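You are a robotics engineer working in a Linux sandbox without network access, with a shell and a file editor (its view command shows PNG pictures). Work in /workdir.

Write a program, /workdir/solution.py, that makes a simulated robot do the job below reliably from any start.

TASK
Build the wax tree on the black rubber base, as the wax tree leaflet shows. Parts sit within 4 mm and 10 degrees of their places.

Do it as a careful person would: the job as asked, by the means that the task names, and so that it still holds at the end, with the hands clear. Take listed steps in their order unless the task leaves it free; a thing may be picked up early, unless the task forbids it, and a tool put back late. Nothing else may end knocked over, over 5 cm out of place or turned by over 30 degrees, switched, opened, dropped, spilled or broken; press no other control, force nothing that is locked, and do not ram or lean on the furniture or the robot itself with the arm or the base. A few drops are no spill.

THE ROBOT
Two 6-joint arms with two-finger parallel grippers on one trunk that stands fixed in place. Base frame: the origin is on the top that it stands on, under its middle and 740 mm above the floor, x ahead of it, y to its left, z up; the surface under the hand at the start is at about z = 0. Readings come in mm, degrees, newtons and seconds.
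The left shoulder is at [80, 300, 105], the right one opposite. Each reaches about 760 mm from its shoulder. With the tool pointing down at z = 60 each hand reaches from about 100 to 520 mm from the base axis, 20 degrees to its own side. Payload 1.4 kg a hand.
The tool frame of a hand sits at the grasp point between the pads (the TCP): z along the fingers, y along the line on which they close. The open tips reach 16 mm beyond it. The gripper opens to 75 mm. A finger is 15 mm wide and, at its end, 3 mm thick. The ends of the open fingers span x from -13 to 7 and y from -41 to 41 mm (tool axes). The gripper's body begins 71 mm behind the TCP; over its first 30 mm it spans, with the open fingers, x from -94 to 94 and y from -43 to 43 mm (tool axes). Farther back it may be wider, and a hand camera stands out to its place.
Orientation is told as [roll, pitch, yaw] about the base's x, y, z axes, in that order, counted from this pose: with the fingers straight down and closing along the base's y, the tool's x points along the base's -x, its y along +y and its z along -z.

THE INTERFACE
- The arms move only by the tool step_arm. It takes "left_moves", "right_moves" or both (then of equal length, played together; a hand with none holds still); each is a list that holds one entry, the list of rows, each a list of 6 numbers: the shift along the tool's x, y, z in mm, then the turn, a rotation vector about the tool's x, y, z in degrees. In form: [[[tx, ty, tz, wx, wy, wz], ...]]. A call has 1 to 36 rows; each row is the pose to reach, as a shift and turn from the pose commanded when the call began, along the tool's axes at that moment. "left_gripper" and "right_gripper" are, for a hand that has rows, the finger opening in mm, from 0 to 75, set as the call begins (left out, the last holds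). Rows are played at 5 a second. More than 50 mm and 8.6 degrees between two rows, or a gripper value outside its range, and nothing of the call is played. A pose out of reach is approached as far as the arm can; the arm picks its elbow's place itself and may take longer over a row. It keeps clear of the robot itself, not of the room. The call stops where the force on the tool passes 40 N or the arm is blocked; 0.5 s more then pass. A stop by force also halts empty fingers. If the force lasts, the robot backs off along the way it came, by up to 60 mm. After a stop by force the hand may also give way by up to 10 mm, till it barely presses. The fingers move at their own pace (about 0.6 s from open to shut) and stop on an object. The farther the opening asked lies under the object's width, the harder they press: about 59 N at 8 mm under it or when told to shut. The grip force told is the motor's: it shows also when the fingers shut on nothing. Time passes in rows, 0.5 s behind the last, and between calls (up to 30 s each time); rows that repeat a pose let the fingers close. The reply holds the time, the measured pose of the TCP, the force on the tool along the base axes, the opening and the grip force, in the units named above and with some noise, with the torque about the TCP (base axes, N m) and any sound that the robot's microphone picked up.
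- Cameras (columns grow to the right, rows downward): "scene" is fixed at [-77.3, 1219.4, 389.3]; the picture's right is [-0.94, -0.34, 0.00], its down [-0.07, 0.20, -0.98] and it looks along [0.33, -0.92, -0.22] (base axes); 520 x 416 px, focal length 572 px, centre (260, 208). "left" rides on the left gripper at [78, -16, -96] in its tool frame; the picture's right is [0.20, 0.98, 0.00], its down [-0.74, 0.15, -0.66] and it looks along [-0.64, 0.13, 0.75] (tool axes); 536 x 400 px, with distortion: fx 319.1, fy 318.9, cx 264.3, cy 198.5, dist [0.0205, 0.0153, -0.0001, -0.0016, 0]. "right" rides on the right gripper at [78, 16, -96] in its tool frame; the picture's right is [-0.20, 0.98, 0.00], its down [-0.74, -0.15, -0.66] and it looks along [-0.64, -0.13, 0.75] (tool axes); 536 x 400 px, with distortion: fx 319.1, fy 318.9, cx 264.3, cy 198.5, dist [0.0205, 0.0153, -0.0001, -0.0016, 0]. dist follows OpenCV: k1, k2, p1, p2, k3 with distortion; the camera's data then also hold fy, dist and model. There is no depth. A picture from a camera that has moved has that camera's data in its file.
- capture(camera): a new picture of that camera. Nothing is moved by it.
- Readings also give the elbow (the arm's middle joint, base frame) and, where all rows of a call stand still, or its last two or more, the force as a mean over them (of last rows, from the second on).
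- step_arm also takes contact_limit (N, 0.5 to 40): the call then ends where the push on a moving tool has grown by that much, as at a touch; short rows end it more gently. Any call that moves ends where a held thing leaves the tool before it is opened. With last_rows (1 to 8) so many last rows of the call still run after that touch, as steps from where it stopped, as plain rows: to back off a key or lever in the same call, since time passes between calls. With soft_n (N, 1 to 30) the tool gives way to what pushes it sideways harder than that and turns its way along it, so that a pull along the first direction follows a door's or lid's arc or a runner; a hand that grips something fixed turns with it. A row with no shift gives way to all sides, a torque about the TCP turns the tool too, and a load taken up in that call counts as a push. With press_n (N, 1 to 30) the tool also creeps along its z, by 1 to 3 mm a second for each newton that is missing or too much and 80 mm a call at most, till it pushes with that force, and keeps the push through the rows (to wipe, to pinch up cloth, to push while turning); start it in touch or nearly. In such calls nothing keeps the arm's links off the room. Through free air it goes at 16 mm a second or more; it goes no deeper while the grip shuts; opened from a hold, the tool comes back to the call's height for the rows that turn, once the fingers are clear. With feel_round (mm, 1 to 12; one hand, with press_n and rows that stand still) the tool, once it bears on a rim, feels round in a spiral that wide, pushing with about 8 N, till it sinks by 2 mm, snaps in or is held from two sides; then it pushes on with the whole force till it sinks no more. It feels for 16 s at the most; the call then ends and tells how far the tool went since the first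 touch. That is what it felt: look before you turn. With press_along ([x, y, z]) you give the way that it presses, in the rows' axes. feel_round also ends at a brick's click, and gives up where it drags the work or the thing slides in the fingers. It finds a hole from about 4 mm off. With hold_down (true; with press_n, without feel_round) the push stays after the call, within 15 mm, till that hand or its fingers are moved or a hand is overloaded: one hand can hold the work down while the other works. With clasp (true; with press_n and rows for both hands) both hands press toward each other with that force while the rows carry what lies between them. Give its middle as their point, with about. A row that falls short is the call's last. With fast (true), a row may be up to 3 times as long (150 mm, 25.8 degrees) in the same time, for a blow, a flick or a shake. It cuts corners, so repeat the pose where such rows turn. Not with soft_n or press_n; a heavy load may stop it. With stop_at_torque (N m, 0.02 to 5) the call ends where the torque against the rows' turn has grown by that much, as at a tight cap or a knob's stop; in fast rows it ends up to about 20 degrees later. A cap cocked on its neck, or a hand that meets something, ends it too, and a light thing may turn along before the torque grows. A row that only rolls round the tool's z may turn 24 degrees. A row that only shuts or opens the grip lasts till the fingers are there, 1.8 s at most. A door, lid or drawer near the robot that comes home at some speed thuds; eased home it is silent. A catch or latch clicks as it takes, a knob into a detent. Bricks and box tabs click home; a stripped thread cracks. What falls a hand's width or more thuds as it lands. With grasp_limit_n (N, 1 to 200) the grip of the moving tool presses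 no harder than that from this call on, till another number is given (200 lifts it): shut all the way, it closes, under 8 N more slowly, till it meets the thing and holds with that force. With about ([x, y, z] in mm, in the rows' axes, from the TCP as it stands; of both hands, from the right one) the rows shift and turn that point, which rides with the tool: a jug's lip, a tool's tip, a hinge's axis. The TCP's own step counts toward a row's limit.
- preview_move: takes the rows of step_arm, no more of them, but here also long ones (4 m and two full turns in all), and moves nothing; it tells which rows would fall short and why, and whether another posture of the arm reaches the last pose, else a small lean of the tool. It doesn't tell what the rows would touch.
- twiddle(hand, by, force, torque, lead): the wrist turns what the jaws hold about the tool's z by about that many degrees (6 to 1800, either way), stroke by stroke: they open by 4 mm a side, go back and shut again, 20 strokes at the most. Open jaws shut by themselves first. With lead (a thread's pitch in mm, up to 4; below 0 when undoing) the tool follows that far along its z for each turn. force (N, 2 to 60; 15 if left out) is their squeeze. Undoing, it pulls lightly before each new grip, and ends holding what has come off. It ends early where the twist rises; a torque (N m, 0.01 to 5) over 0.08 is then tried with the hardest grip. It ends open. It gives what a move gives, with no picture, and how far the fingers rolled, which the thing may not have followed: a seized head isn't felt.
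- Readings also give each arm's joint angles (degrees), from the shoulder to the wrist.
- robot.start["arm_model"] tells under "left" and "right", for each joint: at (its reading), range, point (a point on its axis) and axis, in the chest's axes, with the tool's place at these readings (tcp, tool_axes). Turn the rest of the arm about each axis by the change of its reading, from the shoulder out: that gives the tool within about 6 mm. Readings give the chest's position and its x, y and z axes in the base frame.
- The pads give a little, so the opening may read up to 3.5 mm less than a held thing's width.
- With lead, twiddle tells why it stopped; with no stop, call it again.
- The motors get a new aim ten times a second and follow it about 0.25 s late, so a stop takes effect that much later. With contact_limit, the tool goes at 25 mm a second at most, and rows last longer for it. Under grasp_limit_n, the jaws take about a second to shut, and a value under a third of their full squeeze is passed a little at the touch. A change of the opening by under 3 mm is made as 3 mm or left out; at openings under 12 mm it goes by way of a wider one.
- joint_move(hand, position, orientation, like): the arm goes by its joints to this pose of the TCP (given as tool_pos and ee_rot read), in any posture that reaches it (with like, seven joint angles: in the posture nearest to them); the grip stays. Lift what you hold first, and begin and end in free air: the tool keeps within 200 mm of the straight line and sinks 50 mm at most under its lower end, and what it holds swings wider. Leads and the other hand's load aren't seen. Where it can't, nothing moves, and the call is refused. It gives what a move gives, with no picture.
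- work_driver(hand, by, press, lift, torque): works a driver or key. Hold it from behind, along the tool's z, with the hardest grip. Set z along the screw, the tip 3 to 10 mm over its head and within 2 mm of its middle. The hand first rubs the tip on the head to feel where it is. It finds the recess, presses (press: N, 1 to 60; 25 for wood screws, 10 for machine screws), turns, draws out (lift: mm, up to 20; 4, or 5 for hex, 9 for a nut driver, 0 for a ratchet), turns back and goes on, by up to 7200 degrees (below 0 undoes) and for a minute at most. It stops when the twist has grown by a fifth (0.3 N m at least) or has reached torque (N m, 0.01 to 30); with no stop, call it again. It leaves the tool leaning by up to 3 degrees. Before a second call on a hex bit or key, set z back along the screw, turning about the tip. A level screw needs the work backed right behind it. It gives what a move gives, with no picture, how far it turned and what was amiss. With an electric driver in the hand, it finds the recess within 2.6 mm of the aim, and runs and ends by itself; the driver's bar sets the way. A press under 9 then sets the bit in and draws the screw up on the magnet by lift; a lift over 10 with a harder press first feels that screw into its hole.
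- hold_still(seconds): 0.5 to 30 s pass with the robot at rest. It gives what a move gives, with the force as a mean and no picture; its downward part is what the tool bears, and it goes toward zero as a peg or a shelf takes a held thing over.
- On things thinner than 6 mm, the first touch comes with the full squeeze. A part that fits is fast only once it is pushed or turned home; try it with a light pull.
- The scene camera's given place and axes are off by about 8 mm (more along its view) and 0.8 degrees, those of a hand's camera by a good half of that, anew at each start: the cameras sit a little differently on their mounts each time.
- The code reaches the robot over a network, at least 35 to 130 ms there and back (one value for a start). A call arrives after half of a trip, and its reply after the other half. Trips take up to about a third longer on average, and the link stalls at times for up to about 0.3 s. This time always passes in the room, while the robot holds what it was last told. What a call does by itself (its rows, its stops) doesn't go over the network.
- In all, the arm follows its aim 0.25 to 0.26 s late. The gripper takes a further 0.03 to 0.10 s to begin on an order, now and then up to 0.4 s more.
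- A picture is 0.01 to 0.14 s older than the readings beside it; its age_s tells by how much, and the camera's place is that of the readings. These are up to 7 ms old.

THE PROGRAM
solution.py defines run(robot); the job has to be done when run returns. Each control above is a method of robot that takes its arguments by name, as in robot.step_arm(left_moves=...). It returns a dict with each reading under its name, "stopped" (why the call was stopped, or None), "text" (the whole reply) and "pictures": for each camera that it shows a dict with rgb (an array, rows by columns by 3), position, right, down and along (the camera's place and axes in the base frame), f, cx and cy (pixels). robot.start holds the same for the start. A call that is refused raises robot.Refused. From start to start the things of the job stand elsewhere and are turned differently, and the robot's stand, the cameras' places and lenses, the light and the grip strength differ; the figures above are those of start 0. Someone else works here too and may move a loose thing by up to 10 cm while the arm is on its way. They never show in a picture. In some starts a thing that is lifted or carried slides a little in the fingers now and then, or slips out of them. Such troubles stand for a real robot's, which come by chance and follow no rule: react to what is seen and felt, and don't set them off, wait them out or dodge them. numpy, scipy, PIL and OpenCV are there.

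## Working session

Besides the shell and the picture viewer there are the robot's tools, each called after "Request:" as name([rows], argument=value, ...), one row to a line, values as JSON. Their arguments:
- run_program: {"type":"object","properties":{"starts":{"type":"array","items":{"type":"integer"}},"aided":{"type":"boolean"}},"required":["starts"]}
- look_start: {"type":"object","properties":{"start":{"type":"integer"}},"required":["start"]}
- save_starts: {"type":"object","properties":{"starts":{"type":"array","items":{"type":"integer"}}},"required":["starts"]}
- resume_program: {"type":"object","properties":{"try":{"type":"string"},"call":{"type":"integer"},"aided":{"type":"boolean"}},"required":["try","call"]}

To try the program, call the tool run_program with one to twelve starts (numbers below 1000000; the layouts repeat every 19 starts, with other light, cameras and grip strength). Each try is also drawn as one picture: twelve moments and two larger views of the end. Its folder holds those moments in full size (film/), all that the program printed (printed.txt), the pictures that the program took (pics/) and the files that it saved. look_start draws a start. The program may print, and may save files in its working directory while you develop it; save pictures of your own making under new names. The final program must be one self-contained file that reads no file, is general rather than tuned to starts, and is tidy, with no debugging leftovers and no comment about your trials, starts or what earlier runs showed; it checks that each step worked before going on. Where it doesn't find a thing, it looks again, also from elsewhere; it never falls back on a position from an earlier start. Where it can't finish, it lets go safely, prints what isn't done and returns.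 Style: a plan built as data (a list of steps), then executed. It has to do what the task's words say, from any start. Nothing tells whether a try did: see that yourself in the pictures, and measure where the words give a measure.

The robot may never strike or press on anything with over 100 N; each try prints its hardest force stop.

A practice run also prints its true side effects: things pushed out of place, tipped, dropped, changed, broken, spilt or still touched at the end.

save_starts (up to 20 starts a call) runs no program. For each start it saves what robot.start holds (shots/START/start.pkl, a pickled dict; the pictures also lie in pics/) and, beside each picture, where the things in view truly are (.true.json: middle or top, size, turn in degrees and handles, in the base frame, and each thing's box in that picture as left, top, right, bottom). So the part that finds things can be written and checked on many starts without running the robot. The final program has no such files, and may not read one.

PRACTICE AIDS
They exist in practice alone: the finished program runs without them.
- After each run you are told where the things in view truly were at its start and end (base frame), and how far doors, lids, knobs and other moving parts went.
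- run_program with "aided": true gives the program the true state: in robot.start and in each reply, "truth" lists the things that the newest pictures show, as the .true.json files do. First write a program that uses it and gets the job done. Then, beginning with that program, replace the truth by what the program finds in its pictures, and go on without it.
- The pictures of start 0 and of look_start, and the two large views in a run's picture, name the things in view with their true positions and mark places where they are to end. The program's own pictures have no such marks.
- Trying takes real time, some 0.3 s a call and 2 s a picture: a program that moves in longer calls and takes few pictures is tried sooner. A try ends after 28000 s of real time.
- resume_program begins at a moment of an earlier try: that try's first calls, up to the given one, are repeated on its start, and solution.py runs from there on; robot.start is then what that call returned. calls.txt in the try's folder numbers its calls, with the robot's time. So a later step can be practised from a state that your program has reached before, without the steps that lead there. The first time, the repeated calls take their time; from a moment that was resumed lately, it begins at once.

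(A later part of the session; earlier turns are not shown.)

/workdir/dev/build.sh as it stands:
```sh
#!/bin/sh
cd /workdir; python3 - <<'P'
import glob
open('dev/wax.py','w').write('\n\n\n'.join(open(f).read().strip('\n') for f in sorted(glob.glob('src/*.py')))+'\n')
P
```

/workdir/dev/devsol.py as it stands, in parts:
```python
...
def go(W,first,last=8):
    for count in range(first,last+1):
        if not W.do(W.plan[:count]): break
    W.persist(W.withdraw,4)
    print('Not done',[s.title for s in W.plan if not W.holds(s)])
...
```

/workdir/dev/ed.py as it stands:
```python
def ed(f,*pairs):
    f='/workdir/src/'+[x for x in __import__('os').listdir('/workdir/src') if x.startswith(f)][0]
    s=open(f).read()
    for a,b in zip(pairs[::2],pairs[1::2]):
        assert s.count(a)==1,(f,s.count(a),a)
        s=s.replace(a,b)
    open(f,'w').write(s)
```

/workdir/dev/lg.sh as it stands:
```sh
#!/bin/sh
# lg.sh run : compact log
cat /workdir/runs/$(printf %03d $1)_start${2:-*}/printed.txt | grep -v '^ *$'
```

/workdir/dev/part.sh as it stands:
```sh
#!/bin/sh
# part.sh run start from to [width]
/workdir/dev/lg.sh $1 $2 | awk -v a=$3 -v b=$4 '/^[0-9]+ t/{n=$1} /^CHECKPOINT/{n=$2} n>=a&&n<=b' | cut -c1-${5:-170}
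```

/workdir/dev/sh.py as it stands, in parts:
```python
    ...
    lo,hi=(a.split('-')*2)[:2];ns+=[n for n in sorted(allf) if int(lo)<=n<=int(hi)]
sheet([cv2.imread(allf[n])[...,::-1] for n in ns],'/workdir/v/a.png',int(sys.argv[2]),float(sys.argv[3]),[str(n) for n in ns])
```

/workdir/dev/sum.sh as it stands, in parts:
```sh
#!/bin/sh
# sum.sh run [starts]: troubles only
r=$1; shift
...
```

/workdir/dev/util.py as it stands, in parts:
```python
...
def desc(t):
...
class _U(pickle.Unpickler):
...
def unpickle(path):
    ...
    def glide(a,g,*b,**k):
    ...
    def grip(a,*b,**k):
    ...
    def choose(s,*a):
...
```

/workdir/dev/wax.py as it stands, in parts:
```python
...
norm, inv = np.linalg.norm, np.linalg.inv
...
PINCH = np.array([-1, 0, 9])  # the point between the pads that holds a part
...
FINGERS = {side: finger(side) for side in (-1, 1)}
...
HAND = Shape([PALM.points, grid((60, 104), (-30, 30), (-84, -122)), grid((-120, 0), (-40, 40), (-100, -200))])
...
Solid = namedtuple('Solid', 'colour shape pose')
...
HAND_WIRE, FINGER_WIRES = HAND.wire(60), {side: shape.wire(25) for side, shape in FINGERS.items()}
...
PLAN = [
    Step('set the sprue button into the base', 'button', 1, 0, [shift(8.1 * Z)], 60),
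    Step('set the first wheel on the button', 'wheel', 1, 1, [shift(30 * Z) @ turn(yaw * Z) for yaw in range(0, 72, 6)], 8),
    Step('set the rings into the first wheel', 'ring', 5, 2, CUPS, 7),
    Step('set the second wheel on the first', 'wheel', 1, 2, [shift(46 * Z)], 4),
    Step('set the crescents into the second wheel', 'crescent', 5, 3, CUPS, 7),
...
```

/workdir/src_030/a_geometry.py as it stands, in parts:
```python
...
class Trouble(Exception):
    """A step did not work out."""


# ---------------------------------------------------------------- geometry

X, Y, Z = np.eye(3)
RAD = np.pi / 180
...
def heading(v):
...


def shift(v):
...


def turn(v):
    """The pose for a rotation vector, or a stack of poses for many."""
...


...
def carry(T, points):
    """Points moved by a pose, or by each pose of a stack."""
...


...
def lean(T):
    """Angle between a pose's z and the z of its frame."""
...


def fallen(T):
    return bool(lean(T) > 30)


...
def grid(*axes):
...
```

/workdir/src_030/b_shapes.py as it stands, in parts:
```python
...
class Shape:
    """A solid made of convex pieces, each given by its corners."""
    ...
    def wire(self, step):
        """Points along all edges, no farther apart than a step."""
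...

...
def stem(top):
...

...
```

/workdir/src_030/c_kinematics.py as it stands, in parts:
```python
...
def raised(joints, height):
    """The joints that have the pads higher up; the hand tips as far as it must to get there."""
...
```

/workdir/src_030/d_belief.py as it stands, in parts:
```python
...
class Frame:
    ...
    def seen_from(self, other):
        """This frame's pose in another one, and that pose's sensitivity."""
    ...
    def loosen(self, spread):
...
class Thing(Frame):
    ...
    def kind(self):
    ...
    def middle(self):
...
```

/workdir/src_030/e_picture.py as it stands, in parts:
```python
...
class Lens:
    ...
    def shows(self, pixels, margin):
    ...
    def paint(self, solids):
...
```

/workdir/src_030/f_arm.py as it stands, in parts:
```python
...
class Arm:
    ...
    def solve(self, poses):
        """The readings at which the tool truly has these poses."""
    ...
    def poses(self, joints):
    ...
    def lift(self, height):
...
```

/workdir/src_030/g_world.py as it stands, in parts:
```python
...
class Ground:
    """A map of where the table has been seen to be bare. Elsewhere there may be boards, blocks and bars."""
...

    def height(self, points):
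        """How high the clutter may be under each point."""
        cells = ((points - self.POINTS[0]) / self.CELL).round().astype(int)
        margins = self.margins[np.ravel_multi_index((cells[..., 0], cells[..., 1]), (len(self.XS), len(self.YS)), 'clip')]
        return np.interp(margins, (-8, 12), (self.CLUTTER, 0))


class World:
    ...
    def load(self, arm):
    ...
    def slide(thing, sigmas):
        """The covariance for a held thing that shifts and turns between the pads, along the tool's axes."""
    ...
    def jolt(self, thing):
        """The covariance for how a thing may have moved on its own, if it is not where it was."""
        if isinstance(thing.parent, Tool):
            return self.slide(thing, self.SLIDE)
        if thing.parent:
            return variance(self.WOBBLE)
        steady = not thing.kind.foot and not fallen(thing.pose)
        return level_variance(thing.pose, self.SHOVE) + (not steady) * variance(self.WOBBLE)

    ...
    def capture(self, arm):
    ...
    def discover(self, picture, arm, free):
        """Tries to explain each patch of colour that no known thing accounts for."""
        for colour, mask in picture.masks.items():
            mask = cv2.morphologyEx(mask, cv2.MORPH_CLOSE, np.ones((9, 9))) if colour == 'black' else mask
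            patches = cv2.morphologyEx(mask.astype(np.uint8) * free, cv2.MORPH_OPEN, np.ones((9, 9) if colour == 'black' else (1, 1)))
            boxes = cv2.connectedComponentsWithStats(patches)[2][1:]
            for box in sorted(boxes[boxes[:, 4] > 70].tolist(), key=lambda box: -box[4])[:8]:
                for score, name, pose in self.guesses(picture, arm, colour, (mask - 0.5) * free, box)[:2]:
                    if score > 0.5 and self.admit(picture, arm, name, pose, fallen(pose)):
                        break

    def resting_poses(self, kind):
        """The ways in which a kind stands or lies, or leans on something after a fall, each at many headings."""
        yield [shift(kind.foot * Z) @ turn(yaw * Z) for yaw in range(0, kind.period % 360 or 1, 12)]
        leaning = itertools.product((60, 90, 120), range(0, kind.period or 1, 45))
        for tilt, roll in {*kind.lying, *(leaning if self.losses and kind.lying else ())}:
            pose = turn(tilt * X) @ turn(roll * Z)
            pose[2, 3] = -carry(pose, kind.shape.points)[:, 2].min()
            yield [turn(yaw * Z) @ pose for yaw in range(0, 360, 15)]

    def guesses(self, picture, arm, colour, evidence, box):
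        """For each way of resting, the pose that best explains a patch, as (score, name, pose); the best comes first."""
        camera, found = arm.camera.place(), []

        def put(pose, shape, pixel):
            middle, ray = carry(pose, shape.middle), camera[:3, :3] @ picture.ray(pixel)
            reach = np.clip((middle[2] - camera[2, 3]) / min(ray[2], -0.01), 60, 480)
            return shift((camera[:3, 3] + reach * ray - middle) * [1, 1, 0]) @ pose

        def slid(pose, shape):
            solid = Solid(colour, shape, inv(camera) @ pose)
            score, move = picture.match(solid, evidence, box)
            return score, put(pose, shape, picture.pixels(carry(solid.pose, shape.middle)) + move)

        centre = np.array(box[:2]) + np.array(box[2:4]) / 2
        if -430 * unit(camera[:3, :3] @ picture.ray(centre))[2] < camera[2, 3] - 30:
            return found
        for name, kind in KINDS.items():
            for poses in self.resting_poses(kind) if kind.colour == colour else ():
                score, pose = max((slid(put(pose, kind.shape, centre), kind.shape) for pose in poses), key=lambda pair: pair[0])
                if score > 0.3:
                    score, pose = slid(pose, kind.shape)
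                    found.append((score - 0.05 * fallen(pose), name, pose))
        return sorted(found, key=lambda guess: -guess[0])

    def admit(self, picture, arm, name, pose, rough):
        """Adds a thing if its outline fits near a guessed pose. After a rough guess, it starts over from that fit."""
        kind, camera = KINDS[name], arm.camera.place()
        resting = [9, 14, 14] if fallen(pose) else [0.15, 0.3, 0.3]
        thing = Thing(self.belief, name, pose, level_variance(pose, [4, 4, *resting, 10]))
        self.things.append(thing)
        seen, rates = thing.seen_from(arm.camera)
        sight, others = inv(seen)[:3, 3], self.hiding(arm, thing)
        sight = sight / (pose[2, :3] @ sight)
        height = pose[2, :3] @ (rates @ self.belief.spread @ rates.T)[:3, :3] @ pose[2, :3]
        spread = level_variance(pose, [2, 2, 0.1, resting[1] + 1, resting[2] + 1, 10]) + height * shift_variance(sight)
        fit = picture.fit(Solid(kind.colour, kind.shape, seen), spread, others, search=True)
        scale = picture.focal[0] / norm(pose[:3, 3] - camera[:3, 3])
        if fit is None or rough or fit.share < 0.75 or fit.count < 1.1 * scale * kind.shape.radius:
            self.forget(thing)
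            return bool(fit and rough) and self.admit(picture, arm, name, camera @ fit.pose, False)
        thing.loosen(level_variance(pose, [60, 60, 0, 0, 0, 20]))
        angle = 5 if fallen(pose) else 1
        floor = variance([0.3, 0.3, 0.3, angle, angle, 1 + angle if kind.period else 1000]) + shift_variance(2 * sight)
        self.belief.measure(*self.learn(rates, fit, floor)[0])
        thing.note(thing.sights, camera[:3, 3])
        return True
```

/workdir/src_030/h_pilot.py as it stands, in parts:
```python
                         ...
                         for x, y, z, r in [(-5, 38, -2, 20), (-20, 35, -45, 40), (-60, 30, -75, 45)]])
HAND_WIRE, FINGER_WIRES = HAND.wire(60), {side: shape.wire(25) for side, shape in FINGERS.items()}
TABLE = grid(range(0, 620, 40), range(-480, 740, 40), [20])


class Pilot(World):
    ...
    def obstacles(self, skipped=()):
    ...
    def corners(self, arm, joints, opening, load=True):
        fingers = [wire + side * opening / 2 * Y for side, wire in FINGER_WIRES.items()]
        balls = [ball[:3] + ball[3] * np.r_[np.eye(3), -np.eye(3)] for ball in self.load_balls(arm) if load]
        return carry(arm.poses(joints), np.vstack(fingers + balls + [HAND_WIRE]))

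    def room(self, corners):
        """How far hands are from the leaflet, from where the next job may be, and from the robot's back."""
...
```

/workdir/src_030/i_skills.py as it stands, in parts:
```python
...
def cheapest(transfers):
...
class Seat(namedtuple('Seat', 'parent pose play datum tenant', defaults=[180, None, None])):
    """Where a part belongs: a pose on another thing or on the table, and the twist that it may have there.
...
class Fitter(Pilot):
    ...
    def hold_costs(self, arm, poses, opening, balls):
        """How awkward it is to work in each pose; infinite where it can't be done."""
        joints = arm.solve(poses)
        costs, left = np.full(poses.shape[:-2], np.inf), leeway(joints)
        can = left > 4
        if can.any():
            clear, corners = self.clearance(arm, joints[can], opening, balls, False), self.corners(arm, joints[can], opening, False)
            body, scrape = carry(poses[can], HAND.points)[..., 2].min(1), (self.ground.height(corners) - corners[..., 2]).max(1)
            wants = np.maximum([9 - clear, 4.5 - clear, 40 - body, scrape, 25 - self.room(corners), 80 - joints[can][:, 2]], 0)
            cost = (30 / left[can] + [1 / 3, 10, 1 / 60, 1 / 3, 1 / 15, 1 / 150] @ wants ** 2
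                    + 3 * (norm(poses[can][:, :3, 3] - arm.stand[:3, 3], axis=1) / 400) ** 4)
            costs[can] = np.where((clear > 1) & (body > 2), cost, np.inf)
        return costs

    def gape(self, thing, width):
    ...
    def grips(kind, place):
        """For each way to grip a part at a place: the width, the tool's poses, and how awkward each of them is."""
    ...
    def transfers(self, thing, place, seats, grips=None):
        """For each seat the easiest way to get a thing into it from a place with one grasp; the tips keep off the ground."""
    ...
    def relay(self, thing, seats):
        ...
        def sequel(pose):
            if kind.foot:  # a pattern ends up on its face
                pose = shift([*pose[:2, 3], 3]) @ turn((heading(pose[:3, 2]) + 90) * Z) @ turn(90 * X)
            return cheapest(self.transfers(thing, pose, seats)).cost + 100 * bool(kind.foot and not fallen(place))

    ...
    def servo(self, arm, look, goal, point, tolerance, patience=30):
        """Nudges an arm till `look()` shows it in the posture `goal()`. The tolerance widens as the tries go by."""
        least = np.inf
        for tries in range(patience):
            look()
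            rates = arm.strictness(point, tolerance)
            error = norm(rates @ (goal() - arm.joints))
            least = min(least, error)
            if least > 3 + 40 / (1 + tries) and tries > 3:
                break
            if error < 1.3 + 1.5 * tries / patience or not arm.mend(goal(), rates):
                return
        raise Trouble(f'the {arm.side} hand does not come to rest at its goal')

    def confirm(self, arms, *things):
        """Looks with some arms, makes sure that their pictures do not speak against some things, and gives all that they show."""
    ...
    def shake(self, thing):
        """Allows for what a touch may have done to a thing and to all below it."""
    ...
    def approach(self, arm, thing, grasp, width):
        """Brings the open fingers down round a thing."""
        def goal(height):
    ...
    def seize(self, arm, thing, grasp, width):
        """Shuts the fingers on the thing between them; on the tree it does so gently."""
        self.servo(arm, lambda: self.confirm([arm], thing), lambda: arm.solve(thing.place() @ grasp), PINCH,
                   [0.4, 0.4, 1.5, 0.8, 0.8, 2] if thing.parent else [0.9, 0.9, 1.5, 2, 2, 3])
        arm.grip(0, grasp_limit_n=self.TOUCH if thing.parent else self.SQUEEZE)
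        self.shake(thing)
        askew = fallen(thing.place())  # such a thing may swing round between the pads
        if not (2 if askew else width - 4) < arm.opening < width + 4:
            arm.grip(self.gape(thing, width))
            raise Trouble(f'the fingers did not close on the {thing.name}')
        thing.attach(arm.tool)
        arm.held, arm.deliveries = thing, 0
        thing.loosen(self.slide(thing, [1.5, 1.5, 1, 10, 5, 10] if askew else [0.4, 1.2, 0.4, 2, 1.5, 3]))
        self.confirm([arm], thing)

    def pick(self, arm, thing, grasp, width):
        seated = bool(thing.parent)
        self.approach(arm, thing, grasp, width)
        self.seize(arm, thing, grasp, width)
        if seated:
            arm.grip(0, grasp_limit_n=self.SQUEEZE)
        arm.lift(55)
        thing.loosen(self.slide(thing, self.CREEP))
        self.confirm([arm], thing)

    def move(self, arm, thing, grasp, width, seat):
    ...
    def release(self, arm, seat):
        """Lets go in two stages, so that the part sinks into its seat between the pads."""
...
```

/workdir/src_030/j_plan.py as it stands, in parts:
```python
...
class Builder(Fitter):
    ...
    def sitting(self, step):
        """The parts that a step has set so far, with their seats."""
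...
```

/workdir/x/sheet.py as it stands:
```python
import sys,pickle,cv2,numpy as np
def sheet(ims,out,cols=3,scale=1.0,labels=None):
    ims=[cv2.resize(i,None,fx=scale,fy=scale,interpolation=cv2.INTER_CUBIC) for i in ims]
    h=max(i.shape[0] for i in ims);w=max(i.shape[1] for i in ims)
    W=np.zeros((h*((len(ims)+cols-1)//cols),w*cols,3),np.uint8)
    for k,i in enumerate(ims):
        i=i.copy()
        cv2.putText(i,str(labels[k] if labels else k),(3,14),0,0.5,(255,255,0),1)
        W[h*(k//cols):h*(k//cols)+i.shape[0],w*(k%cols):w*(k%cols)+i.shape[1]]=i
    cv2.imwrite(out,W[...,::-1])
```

```bash
cd /workdir && cat > dev/e31.py <<'E'
from ed import ed
ed('g_','''    def height(self, points):
        """How high the clutter may be under each point."""''','''    def height(self, points, berths):
        """How high the clutter may be within a berth of each point."""''',
'np.interp(margins, (-8, 12)','np.interp(margins - berths, (-8, 12)',
"itertools.product((60, 90, 120), range","itertools.product((60, 90, 120) if kind.foot else (20, 60, 90, 120), range",
"self.admit(picture, arm, name, pose, fallen(pose)):","self.admit(picture, arm, name, pose, slanted(pose)):",
"score - 0.05 * fallen(pose)","score - 0.05 * slanted(pose)",
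"resting = [9, 14, 14] if fallen(pose)","resting = [9, 14, 14] if slanted(pose)",
"angle = 5 if fallen(pose)","angle = 5 if slanted(pose)",
"not thing.kind.foot and not fallen(thing.pose)","not thing.kind.foot and not slanted(thing.pose)")
ed('a_','''def fallen(T):''','''def slanted(T):
    return bool(lean(T) > 5)


def fallen(T):''')
ed('h_','''HAND.wire(60), {side: shape.wire(25) for side, shape in FINGERS.items()}
TABLE = grid(range(0, 620, 40), range(-480, 740, 40), [20])
''','''HAND.wire(30), {side: shape.wire(14) for side, shape in FINGERS.items()}
TABLE = grid(range(0, 620, 40), range(-480, 740, 40), [20])


def hand_wire(opening):
    return np.vstack([HAND_WIRE] + [wire + side * opening / 2 * Y for side, wire in FINGER_WIRES.items()])
''','''        fingers = [wire + side * opening / 2 * Y for side, wire in FINGER_WIRES.items()]
''','','np.vstack(fingers + balls + [HAND_WIRE])','np.vstack([hand_wire(opening)] + balls)')
ed('i_','''            body, scrape = carry(poses[can], HAND.points)[..., 2].min(1), (self.ground.height(corners) - corners[..., 2]).max(1)
            wants = np.maximum([9 - clear, 4.5 - clear, 40 - body, scrape, 25 - self.room(corners), 80 - joints[can][:, 2]], 0)
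            cost = (30 / left[can] + [1 / 3, 10, 1 / 60, 1 / 3, 1 / 15, 1 / 150] @ wants ** 2
''','''            berths = np.clip(5 - hand_wire(opening)[:, 2] / 3, 0, 8)  # the tips are guided more finely than the rest
            scrape = (self.ground.height(corners, berths) - corners[..., 2]).max(1)
            wants = np.maximum([9 - clear, 4.5 - clear, scrape, scrape - 5, 40 - carry(poses[can], HAND.points)[..., 2].min(1),
                                25 - self.room(corners), 80 - joints[can][:, 2]], 0)
            cost = (30 / left[can] + [1 / 3, 10, 1 / 3, 4, 1 / 60, 1 / 15, 1 / 150] @ wants ** 2
''',
'''            return cheapest(self.transfers(thing, pose, seats)).cost + 100''','''            return min(cheapest(self.transfers(thing, pose, seats)).cost, 300) + 100''',
'''        """Shuts the fingers on the thing between them; on the tree it does so gently."""
        self.servo(arm, lambda: self.confirm([arm], thing), lambda: arm.solve(thing.place() @ grasp), PINCH,
                   [0.4, 0.4, 1.5, 0.8, 0.8, 2] if thing.parent else [0.9, 0.9, 1.5, 2, 2, 3])
        arm.grip(0, grasp_limit_n=self.TOUCH if thing.parent else self.SQUEEZE)
        self.shake(thing)
        askew = fallen(thing.place())  # such a thing may swing round between the pads
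''','''        """Shuts the fingers on the thing between them; on the tree it does so gently. A fallen thing is tried even
        if something keeps the hand from the very spot, and it may swing round between the pads."""
        askew = fallen(thing.place())
        with suppress(Astray if askew else ()):
            self.servo(arm, lambda: self.confirm([arm], thing), lambda: arm.solve(thing.place() @ grasp), PINCH,
                       [0.4, 0.4, 1.5, 0.8, 0.8, 2] if thing.parent else [0.9, 0.9, 1.5, 2, 2, 3], 6 if askew else 30)
        arm.grip(0, grasp_limit_n=self.TOUCH if thing.parent else self.SQUEEZE)
        self.shake(thing)
''',
"raise Trouble(f'the {arm.side} hand does not come to rest","raise Astray(f'the {arm.side} hand does not come to rest",
'''    def pick(self, arm, thing, grasp, width):
        seated = bool(thing.parent)
        self.approach(arm, thing, grasp, width)
        self.seize(arm, thing, grasp, width)
        if seated:
            arm.grip(0, grasp_limit_n=self.SQUEEZE)
        arm.lift(55)
        thing.loosen(self.slide(thing, self.CREEP))
        self.confirm([arm], thing)
''','''    def stem_is_free(self, arm):
        """Whether the lower end of the held pattern shows."""
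        picture, colour = self.capture(arm), arm.held.kind.colour
        end = picture.paint([Solid(colour, Shape([stem(5)]), arm.held.seen_from(arm.camera)[0])])
        return cv2.mean(picture.likeness[colour], end)[0] > 0.2

    def pick(self, arm, thing, grasp, width):
        """Takes a thing up. A slanted stem would jam in its hole, and one that brings its board along is put back."""
        home, plugged = Seat(thing.parent, thing.pose), thing.kind.foot and not fallen(thing.pose)
        self.approach(arm, thing, grasp, width)
        self.seize(arm, thing, grasp, width)
        if home.parent:
            arm.grip(0, grasp_limit_n=self.SQUEEZE)
        place, pivot = thing.place(), thing.kind.depth / 2 * Z
        if plugged and slanted(place):
            upright = shift(carry(place, pivot)) @ turn(heading(place[:3, 0]) * Z) @ shift(-pivot)
            arm.glide(raised(arm.solve(upright @ inv(thing.pose)), 1), pace=0.4, straight=True)
        below = arm.joints
        arm.lift(55)
        thing.loosen(self.slide(thing, self.CREEP))
        self.confirm([arm], thing)
        if plugged and arm.opening > 2 and not self.stem_is_free(arm):
            arm.glide(below, pace=0.3, straight=True)
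            self.release(arm, home)
            raise Trouble(f'the {thing.name} sticks in its hole')
''')
ed('a_','''    """A step did not work out."""
''','''    """A step did not work out."""


class Astray(Trouble):
    """A hand did not quite get to its goal."""
''')
E
python3 dev/e31.py && sh dev/build.sh && cat > dev/t1.py <<'E'
from util import *
for path in sys.argv[1:]:
    r,s,c=path.split(':')
    W,_=unpickle(f'/workdir/runs/{int(r):03d}_start{s}/ck_{c}.pkl')
    st=[s for s in PLAN if len(W.sitting(s))<s.count][0]
    t=time.time();r=W.choose(st)
    print(path,'->',round(r.cost,0),r.arm and r.arm.side,r.thing and desc(r.thing),r.width,r.seat and (r.seat.parent and r.seat.parent.name,r.seat.place()[:3,3]),'%.1f s'%(time.time()-t))
    if r.thing: P=r.thing.place()@r.grasp;print('   tool z',P[:3,2],'y',P[:3,1],'at',P[:3,3],'hold',W.hold_costs(r.arm,P[None],W.gape(r.thing,r.width),W.obstacles([r.thing])))
E
OMP_NUM_THREADS=1 python3 dev/t1.py 30:47:53 30:47:74 30:47:213 30:47:234 30:53:460 30:46:1216 30:50:678 30:50:629 30:47:322
```

```text
Traceback (most recent call last):
  File "/workdir/dev/t1.py", line 6, in <module>
    t=time.time();r=W.choose(st)
                    ~~~~~~~~^^^^
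  File "/workdir/dev/wax.py", line 1939, in choose
    table = [self.transfers(thing, thing.place(), self.free(step)) for thing in things]
             ~~~~~~~~~~~~~~^^^^^^^^^^^^^^^^^^^^^^^^^^^^^^^^^^^^^^^
  File "/workdir/dev/wax.py", line 1549, in transfers
    costs = np.where(np.abs(poses[:, 2, 1]) < 0.2, costs + rise + self.hold_costs(arm, place @ grasps, gape, balls), np.inf)
                                                                  ~~~~~~~~~~~~~~~^^^^^^^^^^^^^^^^^^^^^^^^^^^^^^^^^^
  File "/workdir/dev/wax.py", line 1517, in hold_costs
    costs[can] = np.where((clear > 1) & (body > 2), cost, np.inf)
                                         ^^^^
NameError: name 'body' is not defined
```

```bash
cd /workdir && cat > dev/e31.py <<'E'
from ed import ed
ed('i_','''            scrape = (self.ground.height(corners, berths) - corners[..., 2]).max(1)
            wants = np.maximum([9 - clear, 4.5 - clear, scrape, scrape - 5, 40 - carry(poses[can], HAND.points)[..., 2].min(1),
                                25 - self.room(corners), 80 - joints[can][:, 2]], 0)
''','''            scrape = (self.ground.height(corners, berths) - corners[..., 2]).max(1)
            body, elbow = carry(poses[can], HAND.points)[..., 2].min(1), joints[can][:, 2]
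            wants = np.maximum([9 - clear, 4.5 - clear, scrape, scrape - 5, 40 - body, 25 - self.room(corners), 80 - elbow], 0)
''')
E
python3 dev/e31.py && sh dev/build.sh && OMP_NUM_THREADS=1 python3 dev/t1.py 30:47:53 30:47:74 30:47:213 30:47:234 30:53:460 30:46:1216 30:50:678 30:50:629 30:47:322
```

```text
30:47:53 -> 56.0 left button(250.8,245.1,9.7 y77 l91.5 e6 m0) 22.4783179230501 (None, array([303.57, 186.1 ,  10.3 ])) 4.3 s
   tool z [ 0.25  0.08 -0.97] y [-0.3   0.95 -0.  ] at [271.91 239.14  18.55] hold [2.89]
30:47:74 -> 47.0 left button(298.8,196.6,8.6 y-62 l91.0 e7 m0) 19 ('base', array([348.32, 257.66,   8.13])) 0.1 s
   tool z [ 0.55  0.34 -0.76] y [ 0.46 -0.89 -0.07] at [266.1  179.29  18.33] hold [21.19]
30:47:213 -> 54.0 left button(173.8,126.9,8.8 y119 l90.1 e9 m0) 19 ('base', array([350.28, 255.87,   8.11])) 0.1 s
   tool z [-0.55 -0.23 -0.81] y [-0.48  0.87  0.08] at [199.92 140.71  19.43] hold [12.57]
30:47:234 -> 48.0 left button(305.6,184.6,8.5 y-62 l89.4 e10 m0) 19 ('base', array([350.31, 255.88,   8.12])) 0.2 s
   tool z [ 0.57  0.25 -0.78] y [ 0.48 -0.88  0.07] at [279.15 170.78  19.15] hold [21.66]
30:53:460 -> 79.0 left crescent(214.1,-178.5,1.3 y-44 l68.3 e2 m0) 32.714893851593644 (None, array([328.22, 271.43,   1.61])) 1.4 s
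   tool z [ 0.08 -0.49 -0.87] y [ 0.99  0.16 -0.  ] at [ 198.54 -180.87   19.29] hold [16.58]
30:46:1216 -> 308.0 left star(207.0,414.8,7.8 y107 l65.5 e2 m0) 31.592501070272533 (None, array([241.17, 506.17,   8.61])) 1.1 s
   tool z [-0.26  0.02 -0.97] y [0.09 1.   0.  ] at [232.41 427.16  28.82] hold [2.12]
30:50:678 -> 15.0 right crescent(328.0,-183.9,5.1 y132 l10.9 e16 m0) 6 ('wheel', array([368.88, -54.94,  86.74])) 0.1 s
   tool z [-0.23  0.02 -0.97] y [-0.74 -0.65  0.16] at [ 331.98 -180.88   34.85] hold [3.96]
30:50:629 -> 15.0 right crescent(202.6,-239.4,5.0 y114 l0.2 e14 m0) 6 ('wheel', array([322.89, -18.02,  86.8 ])) 0.1 s
   tool z [-0.17  0.39 -0.91] y [-0.91 -0.41 -0.  ] at [ 204.47 -243.77   34.2 ] hold [5.57]
30:47:322 -> 3.0 left wheel(252.7,501.5,0.0 y62 l0.0 e6 m0) 19 ('button', array([350.77, 255.31,  38.2 ])) 3.4 s
   tool z [ 0.42 -0.06 -0.91] y [ 0.14  0.99 -0.  ] at [248.08 502.18  41.75] hold [1.4]
```

```bash
cd /workdir && cat > dev/e31.py <<'E'
from ed import ed
ed('i_','np.clip(5 - hand_wire(opening)[:, 2] / 3, 0, 8) ','np.minimum(5 - hand_wire(opening)[:, 2] / 3, 18) ')
E
python3 dev/e31.py && sh dev/build.sh && OMP_NUM_THREADS=1 python3 dev/t1.py 30:47:53 30:47:74 30:47:213 30:47:234 30:53:460 30:53:484; ls -d runs/*start9 runs/*start28; for r in runs/02*start9 runs/02*start28; do ls $r | grep ck_ | sed 's/ck_//' | sort -n | head -3 | tr '\n' ' '; echo $r; done
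```

```text
30:47:53 -> 56.0 left button(250.8,245.1,9.7 y77 l91.5 e6 m0) 22.4783179230501 (None, array([303.57, 186.1 ,  10.3 ])) 4.4 s
   tool z [ 0.25  0.08 -0.97] y [-0.3   0.95 -0.  ] at [271.91 239.14  18.55] hold [2.89]
30:47:74 -> 48.0 left button(298.8,196.6,8.6 y-62 l91.0 e7 m0) 19 ('base', array([348.32, 257.66,   8.13])) 0.1 s
   tool z [ 0.61  0.22 -0.76] y [ 0.45 -0.89  0.11] at [265.5  180.47  18.87] hold [21.9]
30:47:213 -> 46.0 left button(173.8,126.9,8.8 y119 l90.1 e9 m0) 18.938827635446316 (None, array([212.5 , 139.67,   9.52])) 6.2 s
   tool z [ 0. -0. -1.] y [ 0.49 -0.87  0.  ] at [196.57 139.55  17.79] hold [1.57]
30:47:234 -> 61.0 left button(305.6,184.6,8.5 y-62 l89.4 e10 m0) 19 ('base', array([350.31, 255.88,   8.12])) 0.1 s
   tool z [ 0.57  0.25 -0.78] y [ 0.48 -0.88  0.07] at [279.15 170.78  19.15] hold [21.66]
30:53:460 -> 79.0 left crescent(214.1,-178.5,1.3 y-44 l68.3 e2 m0) 32.714893851593644 (None, array([328.22, 271.43,   1.61])) 1.5 s
   tool z [ 0.08 -0.49 -0.87] y [ 0.99  0.16 -0.  ] at [ 198.54 -180.87   19.29] hold [16.58]
30:53:484 -> 101.0 right crescent(214.3,-178.7,2.4 y-46 l70.0 e3 m0) 32.73190436782792 (None, array([ 170.41, -150.15,    1.66])) 1.6 s
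   tool z [-0.04  0.26 -0.97] y [-0.99 -0.15  0.  ] at [ 200.   -189.51   20.03] hold [5.23]
runs/020_start9
runs/021_start9
runs/024_start28
43.pkl 102.pkl 170.pkl runs/020_start9
40.pkl 88.pkl 157.pkl runs/021_start9
40.pkl 63.pkl 109.pkl runs/024_start28
```

```bash
cd /workdir && cat > dev/t6.py <<'E'
from util import *
ims=[]
for path in sys.argv[1:]:
    r,s,c=path.split(':')
    W,_=unpickle(f'/workdir/runs/{int(r):03d}_start{s}/ck_{c}.pkl')
    t=W.choose([s for s in PLAN if len(W.sitting(s))<s.count][0]);a=t.arm;g=W.gape(t.thing,t.width)
    im=(np.clip(128-W.ground.margins*8,0,255)).astype(np.uint8).reshape(len(Ground.XS),-1);im=cv2.cvtColor(cv2.resize(im,None,fx=10,fy=10,interpolation=0),cv2.COLOR_GRAY2RGB)
    P=t.thing.place()@t.grasp;fine=carry(P,hand_wire(g));px=lambda p:(int((p[1]+522)*2.5),int((p[0]+2)*2.5))
    for p in fine[fine[:,2]<20]: cv2.putText(im,'%d'%p[2],px(p),0,.35,(255,0,0));cv2.circle(im,px(p),2,(255,0,0),-1)
    for th in W.things: cv2.circle(im,px(th.middle()),4,(0,200,0),-1)
    u,v=px(P[:3,3]);ims.append(np.pad(im,((300,300),(300,300),(0,0)))[v:v+600,u:u+600])
sheet(ims,'/workdir/v/a.png',3,1,sys.argv[1:])
E
OMP_NUM_THREADS=1 python3 dev/t6.py 30:47:74 30:47:234 30:53:460
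```

```text
(no output)
```

View /workdir/v/a.png

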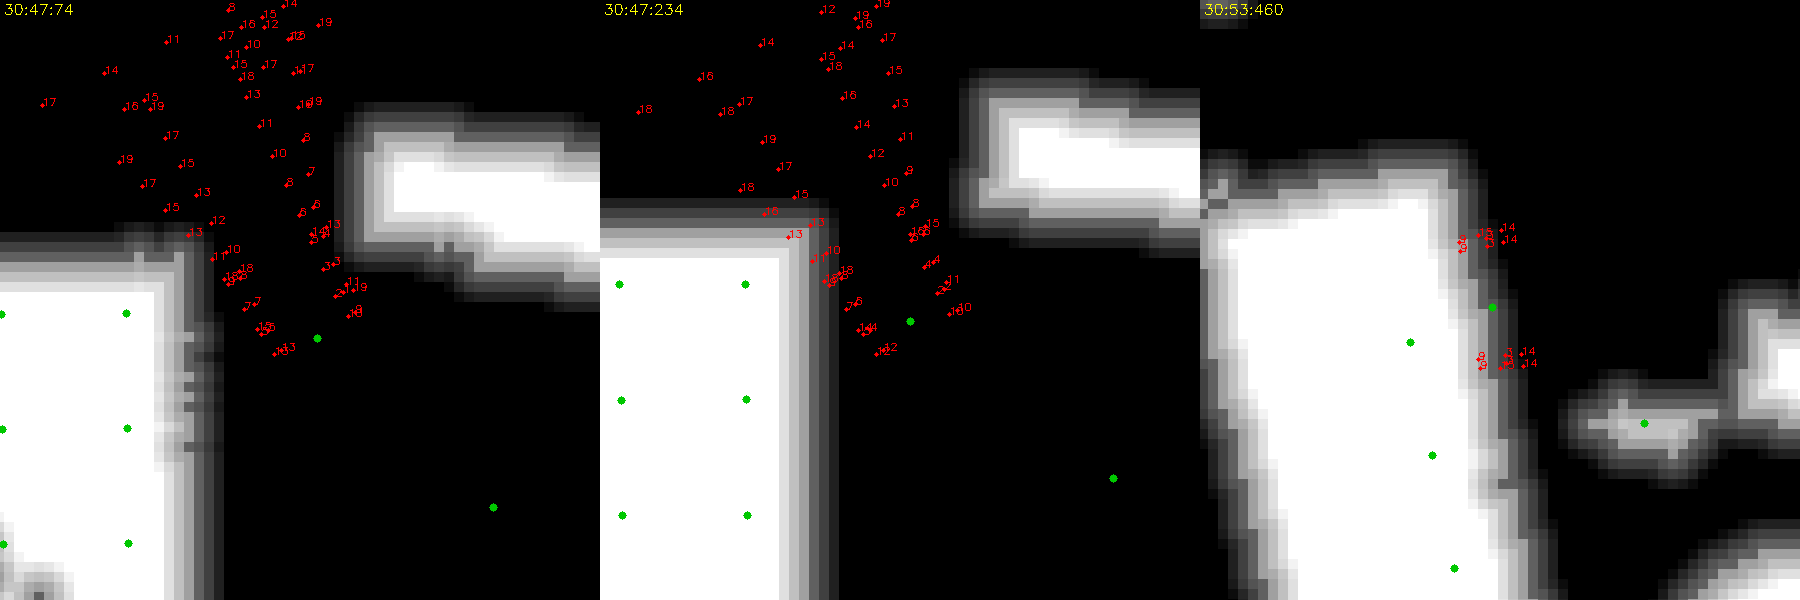

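```bash
cd /workdir && cat > dev/e31.py <<'E'
from ed import ed
ed('g_','"""How high the clutter may be within a berth of each point."""','"""How high each point has to be to give the clutter a berth."""',
'np.interp(margins - berths, (-8, 12), (self.CLUTTER, 0))','np.interp(margins - berths, (-8, 12), (1, 0)) * (self.CLUTTER + berths / 2)')
ed('i_','''        for slant in range(-75, 91, 15):
            frame = shift(carry(place, kind.grips[0].height * Z)) @ turn((heading(place[:3, 2]) + slant) * Z)
''','''        for slant, aside in grid(range(-75, 91, 15), (-5, 0, 5)):
            frame = shift(carry(place, kind.grips[0].height * Z)) @ turn((heading(place[:3, 2]) + slant) * Z) @ shift(aside * X)
''','abs(slant) / 8 + (choices','abs(slant) / 8 + 2 * abs(aside) + (choices')
E
python3 dev/e31.py && sh dev/build.sh && OMP_NUM_THREADS=1 python3 dev/t1.py 30:47:53 30:47:74 30:47:213 30:47:234 30:53:460 30:53:484 24:28:40 24:28:63 21:9:40 30:50:629; OMP_NUM_THREADS=1 python3 dev/t6.py 30:47:213 30:53:460 30:53:484
```

```text
30:47:53 -> 88.0 left button(250.8,245.1,9.7 y77 l91.5 e6 m0) 21.47853868925432 (None, array([297.9 , 195.06,  10.3 ])) 5.6 s
   tool z [ 0.26  0.01 -0.97] y [-0.04  1.   -0.  ] at [271.9  239.77  18.55] hold [4.47]
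30:47:74 -> 76.0 left button(298.8,196.6,8.6 y-62 l91.0 e7 m0) 19 ('base', array([348.32, 257.66,   8.13])) 0.1 s
   tool z [ 0.64  0.24 -0.73] y [-0.45  0.89 -0.11] at [263.93 179.48  18.61] hold [20.93]
30:47:213 -> 59.0 left button(173.8,126.9,8.8 y119 l90.1 e9 m0) 18.938827635446316 (None, array([357.97, 466.09,   9.52])) 10.2 s
   tool z [ 0. -0. -1.] y [-0.49  0.87  0.  ] at [194.82 138.58  17.79] hold [1.42]
30:47:234 -> 65.0 left button(305.6,184.6,8.5 y-62 l89.4 e10 m0) 19 ('base', array([350.31, 255.88,   8.12])) 0.2 s
   tool z [ 0.64  0.29 -0.71] y [-0.48  0.88 -0.07] at [271.14 166.25  18.64] hold [23.31]
30:53:460 -> 74.0 right crescent(214.1,-178.5,1.3 y-44 l68.3 e2 m0) 32.714893851593644 (None, array([ 170.59, -150.01,    1.61])) 3.0 s
   tool z [ 0.  0. -1.] y [-0.99 -0.16  0.  ] at [ 198.76 -182.22   18.28] hold [6.21]
30:53:484 -> 83.0 right crescent(214.3,-178.7,2.4 y-46 l70.0 e3 m0) 14.44479395569926 (None, array([ 157.85, -134.41,    1.66])) 3.0 s
   tool z [ 0.4  -0.3  -0.87] y [ 0.59  0.8  -0.  ] at [ 187.3  -180.84   20.19] hold [7.99]Traceback (most recent call last):
  File "/workdir/dev/t1.py", line 6, in <module>
    t=time.time();r=W.choose(st)
                    ~~~~~~~~^^^^
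  File "/workdir/dev/wax.py", line 1939, in choose
    table = [self.transfers(thing, thing.place(), self.free(step)) for thing in things]
             ~~~~~~~~~~~~~~^^^^^^^^^^^^^^^^^^^^^^^^^^^^^^^^^^^^^^^
  File "/workdir/dev/wax.py", line 1549, in transfers
    costs = np.where(np.abs(poses[:, 2, 1]) < 0.2, costs + rise + self.hold_costs(arm, place @ grasps, gape, balls), np.inf)
                                                                  ~~~~~~~~~~~~~~~^^^^^^^^^^^^^^^^^^^^^^^^^^^^^^^^^^
  File "/workdir/dev/wax.py", line 1512, in hold_costs
    scrape = (self.ground.height(corners, berths) - corners[..., 2]).max(1)
              ~~~~~~~~~~~~~~~~~~^^^^^^^^^^^^^^^^^
  File "/workdir/dev/wax.py", line 929, in height
    margins = self.margins[np.ravel_multi_index((cells[..., 0], cells[..., 1]), (len(self.XS), len(self.YS)), 'clip')]
              ~~~~~~~~~~~~^^^^^^^^^^^^^^^^^^^^^^^^^^^^^^^^^^^^^^^^^^^^^^^^^^^^^^^^^^^^^^^^^^^^^^^^^^^^^^^^^^^^^^^^^^^^
IndexError: index 14292 is out of bounds for axis 0 with size 13600
```

View /workdir/v/a.png

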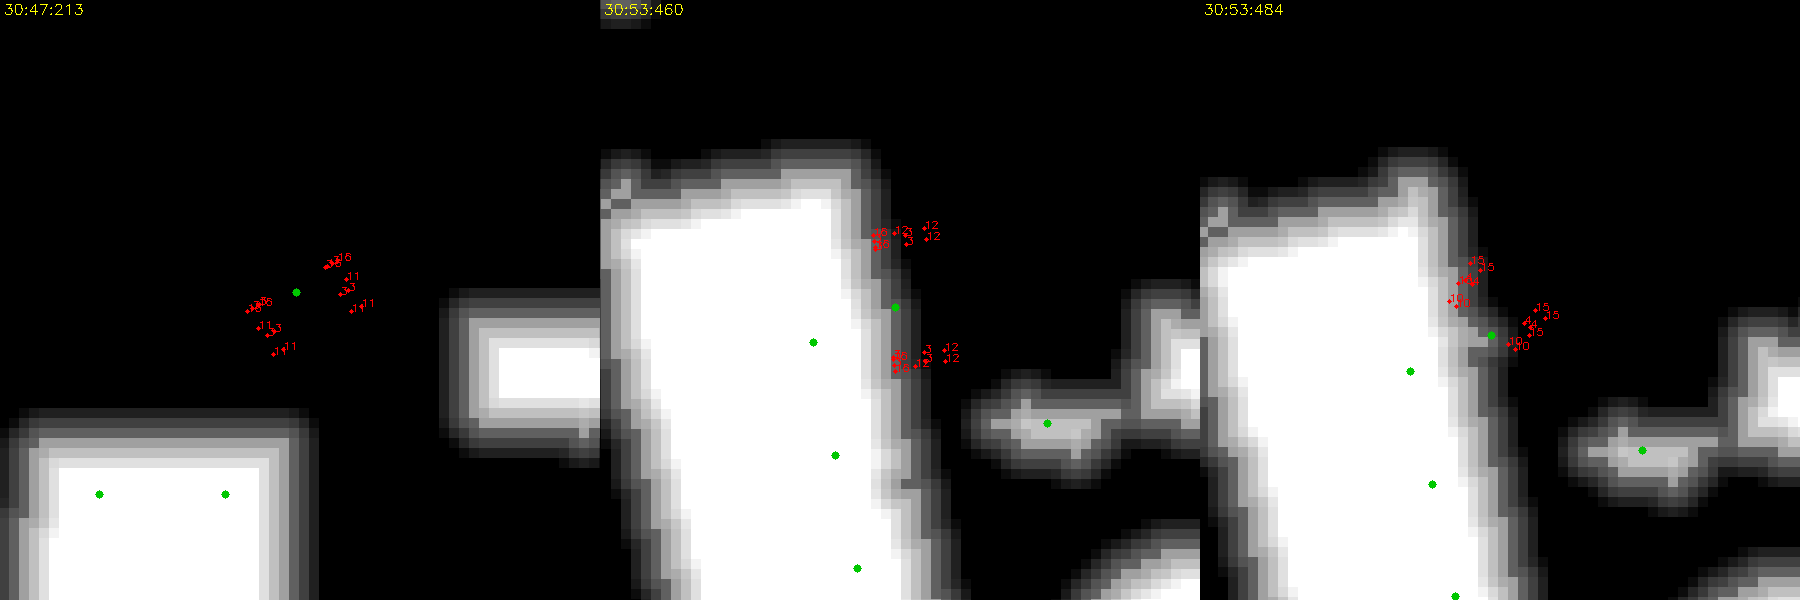

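```bash
cd /workdir && cat > dev/e31.py <<'E'
from ed import ed
ed('i_','np.minimum(space, 40)','np.minimum(space, 60)','''        for _ in range(4):
            if space.max() > 8:''','''        for _ in range(6):
            if space.max() > 8:''')
E
python3 dev/e31.py && sh dev/build.sh && OMP_NUM_THREADS=1 python3 dev/t1.py 30:47:53 30:47:213 30:53:460 30:46:1216; cat > dev/resume.py <<'E'
import glob
t=R.start['time_s']
for run,ck,first in [('030_start50',678,5),('030_start47',53,1),('030_start53',460,5),('030_start46',1216,8),('030_start51',92,2)]:
    W,_=unpickle(f'/workdir/runs/{run}/ck_{ck}.pkl')
    if all(norm(np.subtract(a.angles,R.start[a.side+'_joint angles']))<1.5 for a in W.arms): break
else: raise Exception('no checkpoint')
print('RESUME',run,ck)
W,_=load(f'/workdir/runs/{run}/ck_{ck}.pkl',R)
go(W,first)
E
```

```text
30:47:53 -> 90.0 left button(250.8,245.1,9.7 y77 l91.5 e6 m0) 21.47853868925432 (None, array([353.9 , 515.57,  10.3 ])) 7.6 s
   tool z [ 0.26  0.01 -0.97] y [-0.04  1.   -0.  ] at [271.9  239.77  18.55] hold [4.47]
30:47:213 -> 53.0 left button(173.8,126.9,8.8 y119 l90.1 e9 m0) 18.938827635446316 (None, array([369.97, 478.09,   9.52])) 15.4 s
   tool z [ 0. -0. -1.] y [-0.49  0.87  0.  ] at [194.82 138.58  17.79] hold [1.42]
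30:53:460 -> 72.0 right crescent(214.1,-178.5,1.3 y-44 l68.3 e2 m0) 32.714893851593644 (None, array([ 134.59, -138.01,    1.61])) 4.5 s
   tool z [ 0.  0. -1.] y [-0.99 -0.16  0.  ] at [ 198.76 -182.22   18.28] hold [6.21]
30:46:1216 -> 308.0 left star(207.0,414.8,7.8 y107 l65.5 e2 m0) 31.592501070272533 (None, array([128.76, 431.  ,   8.61])) 3.9 s
   tool z [-0.26  0.02 -0.97] y [0.09 1.   0.  ] at [232.41 427.16  28.82] hold [2.15]
```

Request:
resume_program(try="030_start50", call=678, aided=true)

```text
start 50: the program ran to its end; ended at 1506 s after 527 calls; force stops 0; side effects: none; picture: runs/031_start50/film.png
truly, at the start (base frame, mm): rubber sprue base middle [343.0, -28.0, 13.0], turned -34.0 degrees; wax sprue button middle [463.0, -49.0, 21.0], turned 102.0 degrees; wax runner wheel middle [80.0, 148.0, 29.0], turned 94.0 degrees; wax ring pattern middle [215.0, -285.0, 24.0], turned -66.0 degrees; wax ring pattern middle [257.0, -266.0, 24.0], turned -66.0 degrees; wax ring pattern middle [299.0, -247.0, 24.0], turned -66.0 degrees; wax ring pattern middle [341.0, -228.0, 24.0], turned -66.0 degrees; wax ring pattern middle [383.0, -209.0, 24.0], turned -66.0 degrees; wax runner wheel middle [323.0, 281.0, 29.0], turned 12.0 degrees; wax crescent pattern middle [195.0, -239.0, 20.0], turned -66.0 degrees; wax crescent pattern middle [237.0, -220.0, 20.0], turned -66.0 degrees; wax crescent pattern middle [278.0, -201.0, 20.0], turned -66.0 degrees; wax crescent pattern middle [320.0, -182.0, 20.0], turned -66.0 degrees; wax crescent pattern middle [362.0, -163.0, 20.0], turned -66.0 degrees; wax runner wheel middle [580.0, 247.0, 29.0], turned -88.0 degrees; wax drop pattern middle [227.0, 138.0, 24.0], turned -87.0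 degrees
truly, at the end (base frame, mm): rubber sprue base middle [343.0, -28.0, 13.0], turned -34.0 degrees; wax runner wheel middle [345.0, -30.0, 66.0], turned 34.0 degrees; wax ring pattern middle [313.0, -19.0, 60.0], turned 67.0 degrees; wax runner wheel middle [345.0, -30.0, 112.0], turned 34.0 degrees; wax crescent pattern middle [313.0, -18.0, 102.0], turned -111.0 degrees; wax crescent pattern middle [361.0, -54.0, 102.0], turned -147.0 degrees; wax runner wheel middle [341.0, -27.0, 158.0], turned -110.0 degrees; wax drop pattern middle [360.0, -54.0, 151.0], turned -146.0 degrees; wax drop pattern middle [315.0, -17.0, 151.0], turned -113.0 degrees; wax drop pattern middle [373.0, -19.0, 151.0], turned -72.0 degrees; wax drop pattern middle [324.0, -52.0, 151.0], turned -37.0 degrees; wax drop pattern middle [345.0, 3.0, 151.0], turned -2.0 degrees; wax star pattern middle [343.0, -28.0, 199.0], turned 143.0 degrees; wide pattern board middle [290.0, -223.0, 7.0], turned -66.0 degrees; pronged bar middle [350.0, -374.0, 9.0], turned 0.0 degrees; pronged bar middle [350.0, -430.0, 9.0], turned 0.0 degrees
```

```bash
cd /workdir && sh dev/sum.sh 31 | grep -v -E 'joints allow|stops so far'; sh dev/part.sh 31 50 686 696 140; cat >> dev/resume.py <<'E'
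E
sed -i 's/^go(W,first)$/if run=="030_start50":\n    og=Arm.glide;ol=Arm.lift;skip=[1]\n    def glide(a,g,*b,**k):\n        if skip and a.held: skip.clear();print("SKIPPED UPRIGHT");return\n        og(a,g,*b,**k)\n    Arm.glide=glide\ngo(W,first,first if run!="030_start51" else 6)/' dev/resume.py; tail -8 dev/resume.py
```

```text
== 50  picks 11
1202 [1143 left star(217.4,83.2,0.] Not done []
TREE bu +0/0 | wh -0/0 | ri +4/7 -2/0 +1/7 +4/8 -1/7 | wh -1/0 | cr -0/0 -1/0 -1/0 -0/5 -1/0 | wh -1/0 | dr +2/0 +1/0 +3/0 +1/0 -2/0 | st +1/0
686 t923.1 look r cr0.89/64/1 cr0.93/61/2 ba1.00/57/1 cr1.00/66/2 cr1.00/63/2
      error [ 1.54  1.85 -2.25  0.17 -0.35  0.17]
      nudge [ 0.    0.64  0.    0.    0.13 -2.36] got [-0.09  0.86 -0.05  0.08  0.19 -2.54]
688 t925.0 look r cr0.94/72/2 cr1.00/67/4 ba1.00/62/1 cr1.00/67/3 cr1.00/60/2
      grip (0,) 5.7 30.9
690 t928.0 look r cr0.99/70/2 cr*0.85/21/1 ba1.00/69/1 cr1.00/68/2 cr1.00/61/3
      glide right [  22.   10.  113.   65.   15. -114.] err [-0.02  0.17 -0.02 -0.04 -0.03 -0.35] [ 331. -186.   34.] F [0.9 0.3 0.9]
      glide right [  22.    8.  104.   77.   15. -114.] err [ 0.04 -0.14  0.13 -0.11  0.    0.02] [ 330. -186.   89.] F [-0.1  0.4 -0.8]
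693 t933.1 look r cr*0.94/38/3 wh0.93/88/1 ba1.00/82/1 wh0.94/69/2 cr1.00/55/1 cr1.00/50/1 cr1.00/54/1 ri0.94/62/4 ri0.98/45/3 ri0.97/30/1 r
in hand [ 0.34 -0.06 -1.01  0.2  -0.79 -0.97]
      glide right [38. 25. 63. 79.  0.  5.] err [-0.01 -0.31  0.13  0.04 -0.12 -0.13] [365. -58. 169.] F [-0.2 -1.2  0.3]
696 t939.3 look r wh0.99/143/2 wh0.96/49/1 cr*0.97/35/1 cr0.93/59/2 ri0.95/22/4 ri0.97/34/3 ri0.95/20/2 ri1.00/29/0 le1.00/73/1 dr0.93/15/0 
      in seat [-2.59 -0.99 53.32  0.1   0.45 -0.31] sd [0.38 0.17 0.32] on [351.86 -28.95  83.38   0.13   0.06  69.2 ]
      glide left [-18.  -0. 104.  48. -49.  54.] err [ 0.22  0.14  0.11  0.01 -0.07  0.2 ] [368.  90. 178.] F [-1.   0.2 -0.1]
W,_=load(f'/workdir/runs/{run}/ck_{ck}.pkl',R)
if run=="030_start50":
    og=Arm.glide;ol=Arm.lift;skip=[1]
    def glide(a,g,*b,**k):
        if skip and a.held: skip.clear();print("SKIPPED UPRIGHT");return
        og(a,g,*b,**k)
    Arm.glide=glide
go(W,first,first if run!="030_start51" else 6)
```

Request:
resume_program(try="030_start50", call=678, aided=true)

```text
start 50: the program ran to its end; ended at 1143 s after 194 calls; force stops 0; side effects: none; picture: runs/032_start50/film.png
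truly, at the start (base frame, mm): rubber sprue base middle [343.0, -28.0, 13.0], turned -34.0 degrees; wax sprue button middle [463.0, -49.0, 21.0], turned 102.0 degrees; wax runner wheel middle [80.0, 148.0, 29.0], turned 94.0 degrees; wax ring pattern middle [215.0, -285.0, 24.0], turned -66.0 degrees; wax ring pattern middle [257.0, -266.0, 24.0], turned -66.0 degrees; wax ring pattern middle [299.0, -247.0, 24.0], turned -66.0 degrees; wax ring pattern middle [341.0, -228.0, 24.0], turned -66.0 degrees; wax ring pattern middle [383.0, -209.0, 24.0], turned -66.0 degrees; wax runner wheel middle [323.0, 281.0, 29.0], turned 12.0 degrees; wax crescent pattern middle [195.0, -239.0, 20.0], turned -66.0 degrees; wax crescent pattern middle [237.0, -220.0, 20.0], turned -66.0 degrees; wax crescent pattern middle [278.0, -201.0, 20.0], turned -66.0 degrees; wax crescent pattern middle [320.0, -182.0, 20.0], turned -66.0 degrees; wax crescent pattern middle [362.0, -163.0, 20.0], turned -66.0 degrees; wax runner wheel middle [580.0, 247.0, 29.0], turned -88.0 degrees; wax drop pattern middle [227.0, 138.0, 24.0], turned -87.0 degrees
truly, at the end (base frame, mm): rubber sprue base middle [343.0, -28.0, 13.0], turned -34.0 degrees; wax sprue button middle [343.0, -28.0, 28.0], turned 123.0 degrees; wax runner wheel middle [345.0, -30.0, 66.0], turned 34.0 degrees; wax ring pattern middle [326.0, -51.0, 60.0], turned -34.0 degrees; wax ring pattern middle [372.0, -17.0, 60.0], turned 108.0 degrees; wax ring pattern middle [313.0, -19.0, 60.0], turned 67.0 degrees; wax ring pattern middle [343.0, 3.0, 60.0], turned 3.0 degrees; wax ring pattern middle [361.0, -53.0, 60.0], turned 32.0 degrees; wax runner wheel middle [345.0, -30.0, 112.0], turned 33.0 degrees; wax crescent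 pattern middle [315.0, -17.0, 102.0], turned -111.0 degrees; wax crescent pattern middle [344.0, 3.0, 102.0], turned 177.0 degrees; wax crescent pattern middle [373.0, -20.0, 102.0], turned -74.0 degrees; wax crescent pattern middle [359.0, -54.0, 102.0], turned 31.0 degrees; wax crescent pattern middle [324.0, -52.0, 102.0], turned 140.0 degrees; wax runner wheel middle [580.0, 247.0, 29.0], turned -88.0 degrees; wax drop pattern middle [227.0, 138.0, 24.0], turned -87.0 degrees
```

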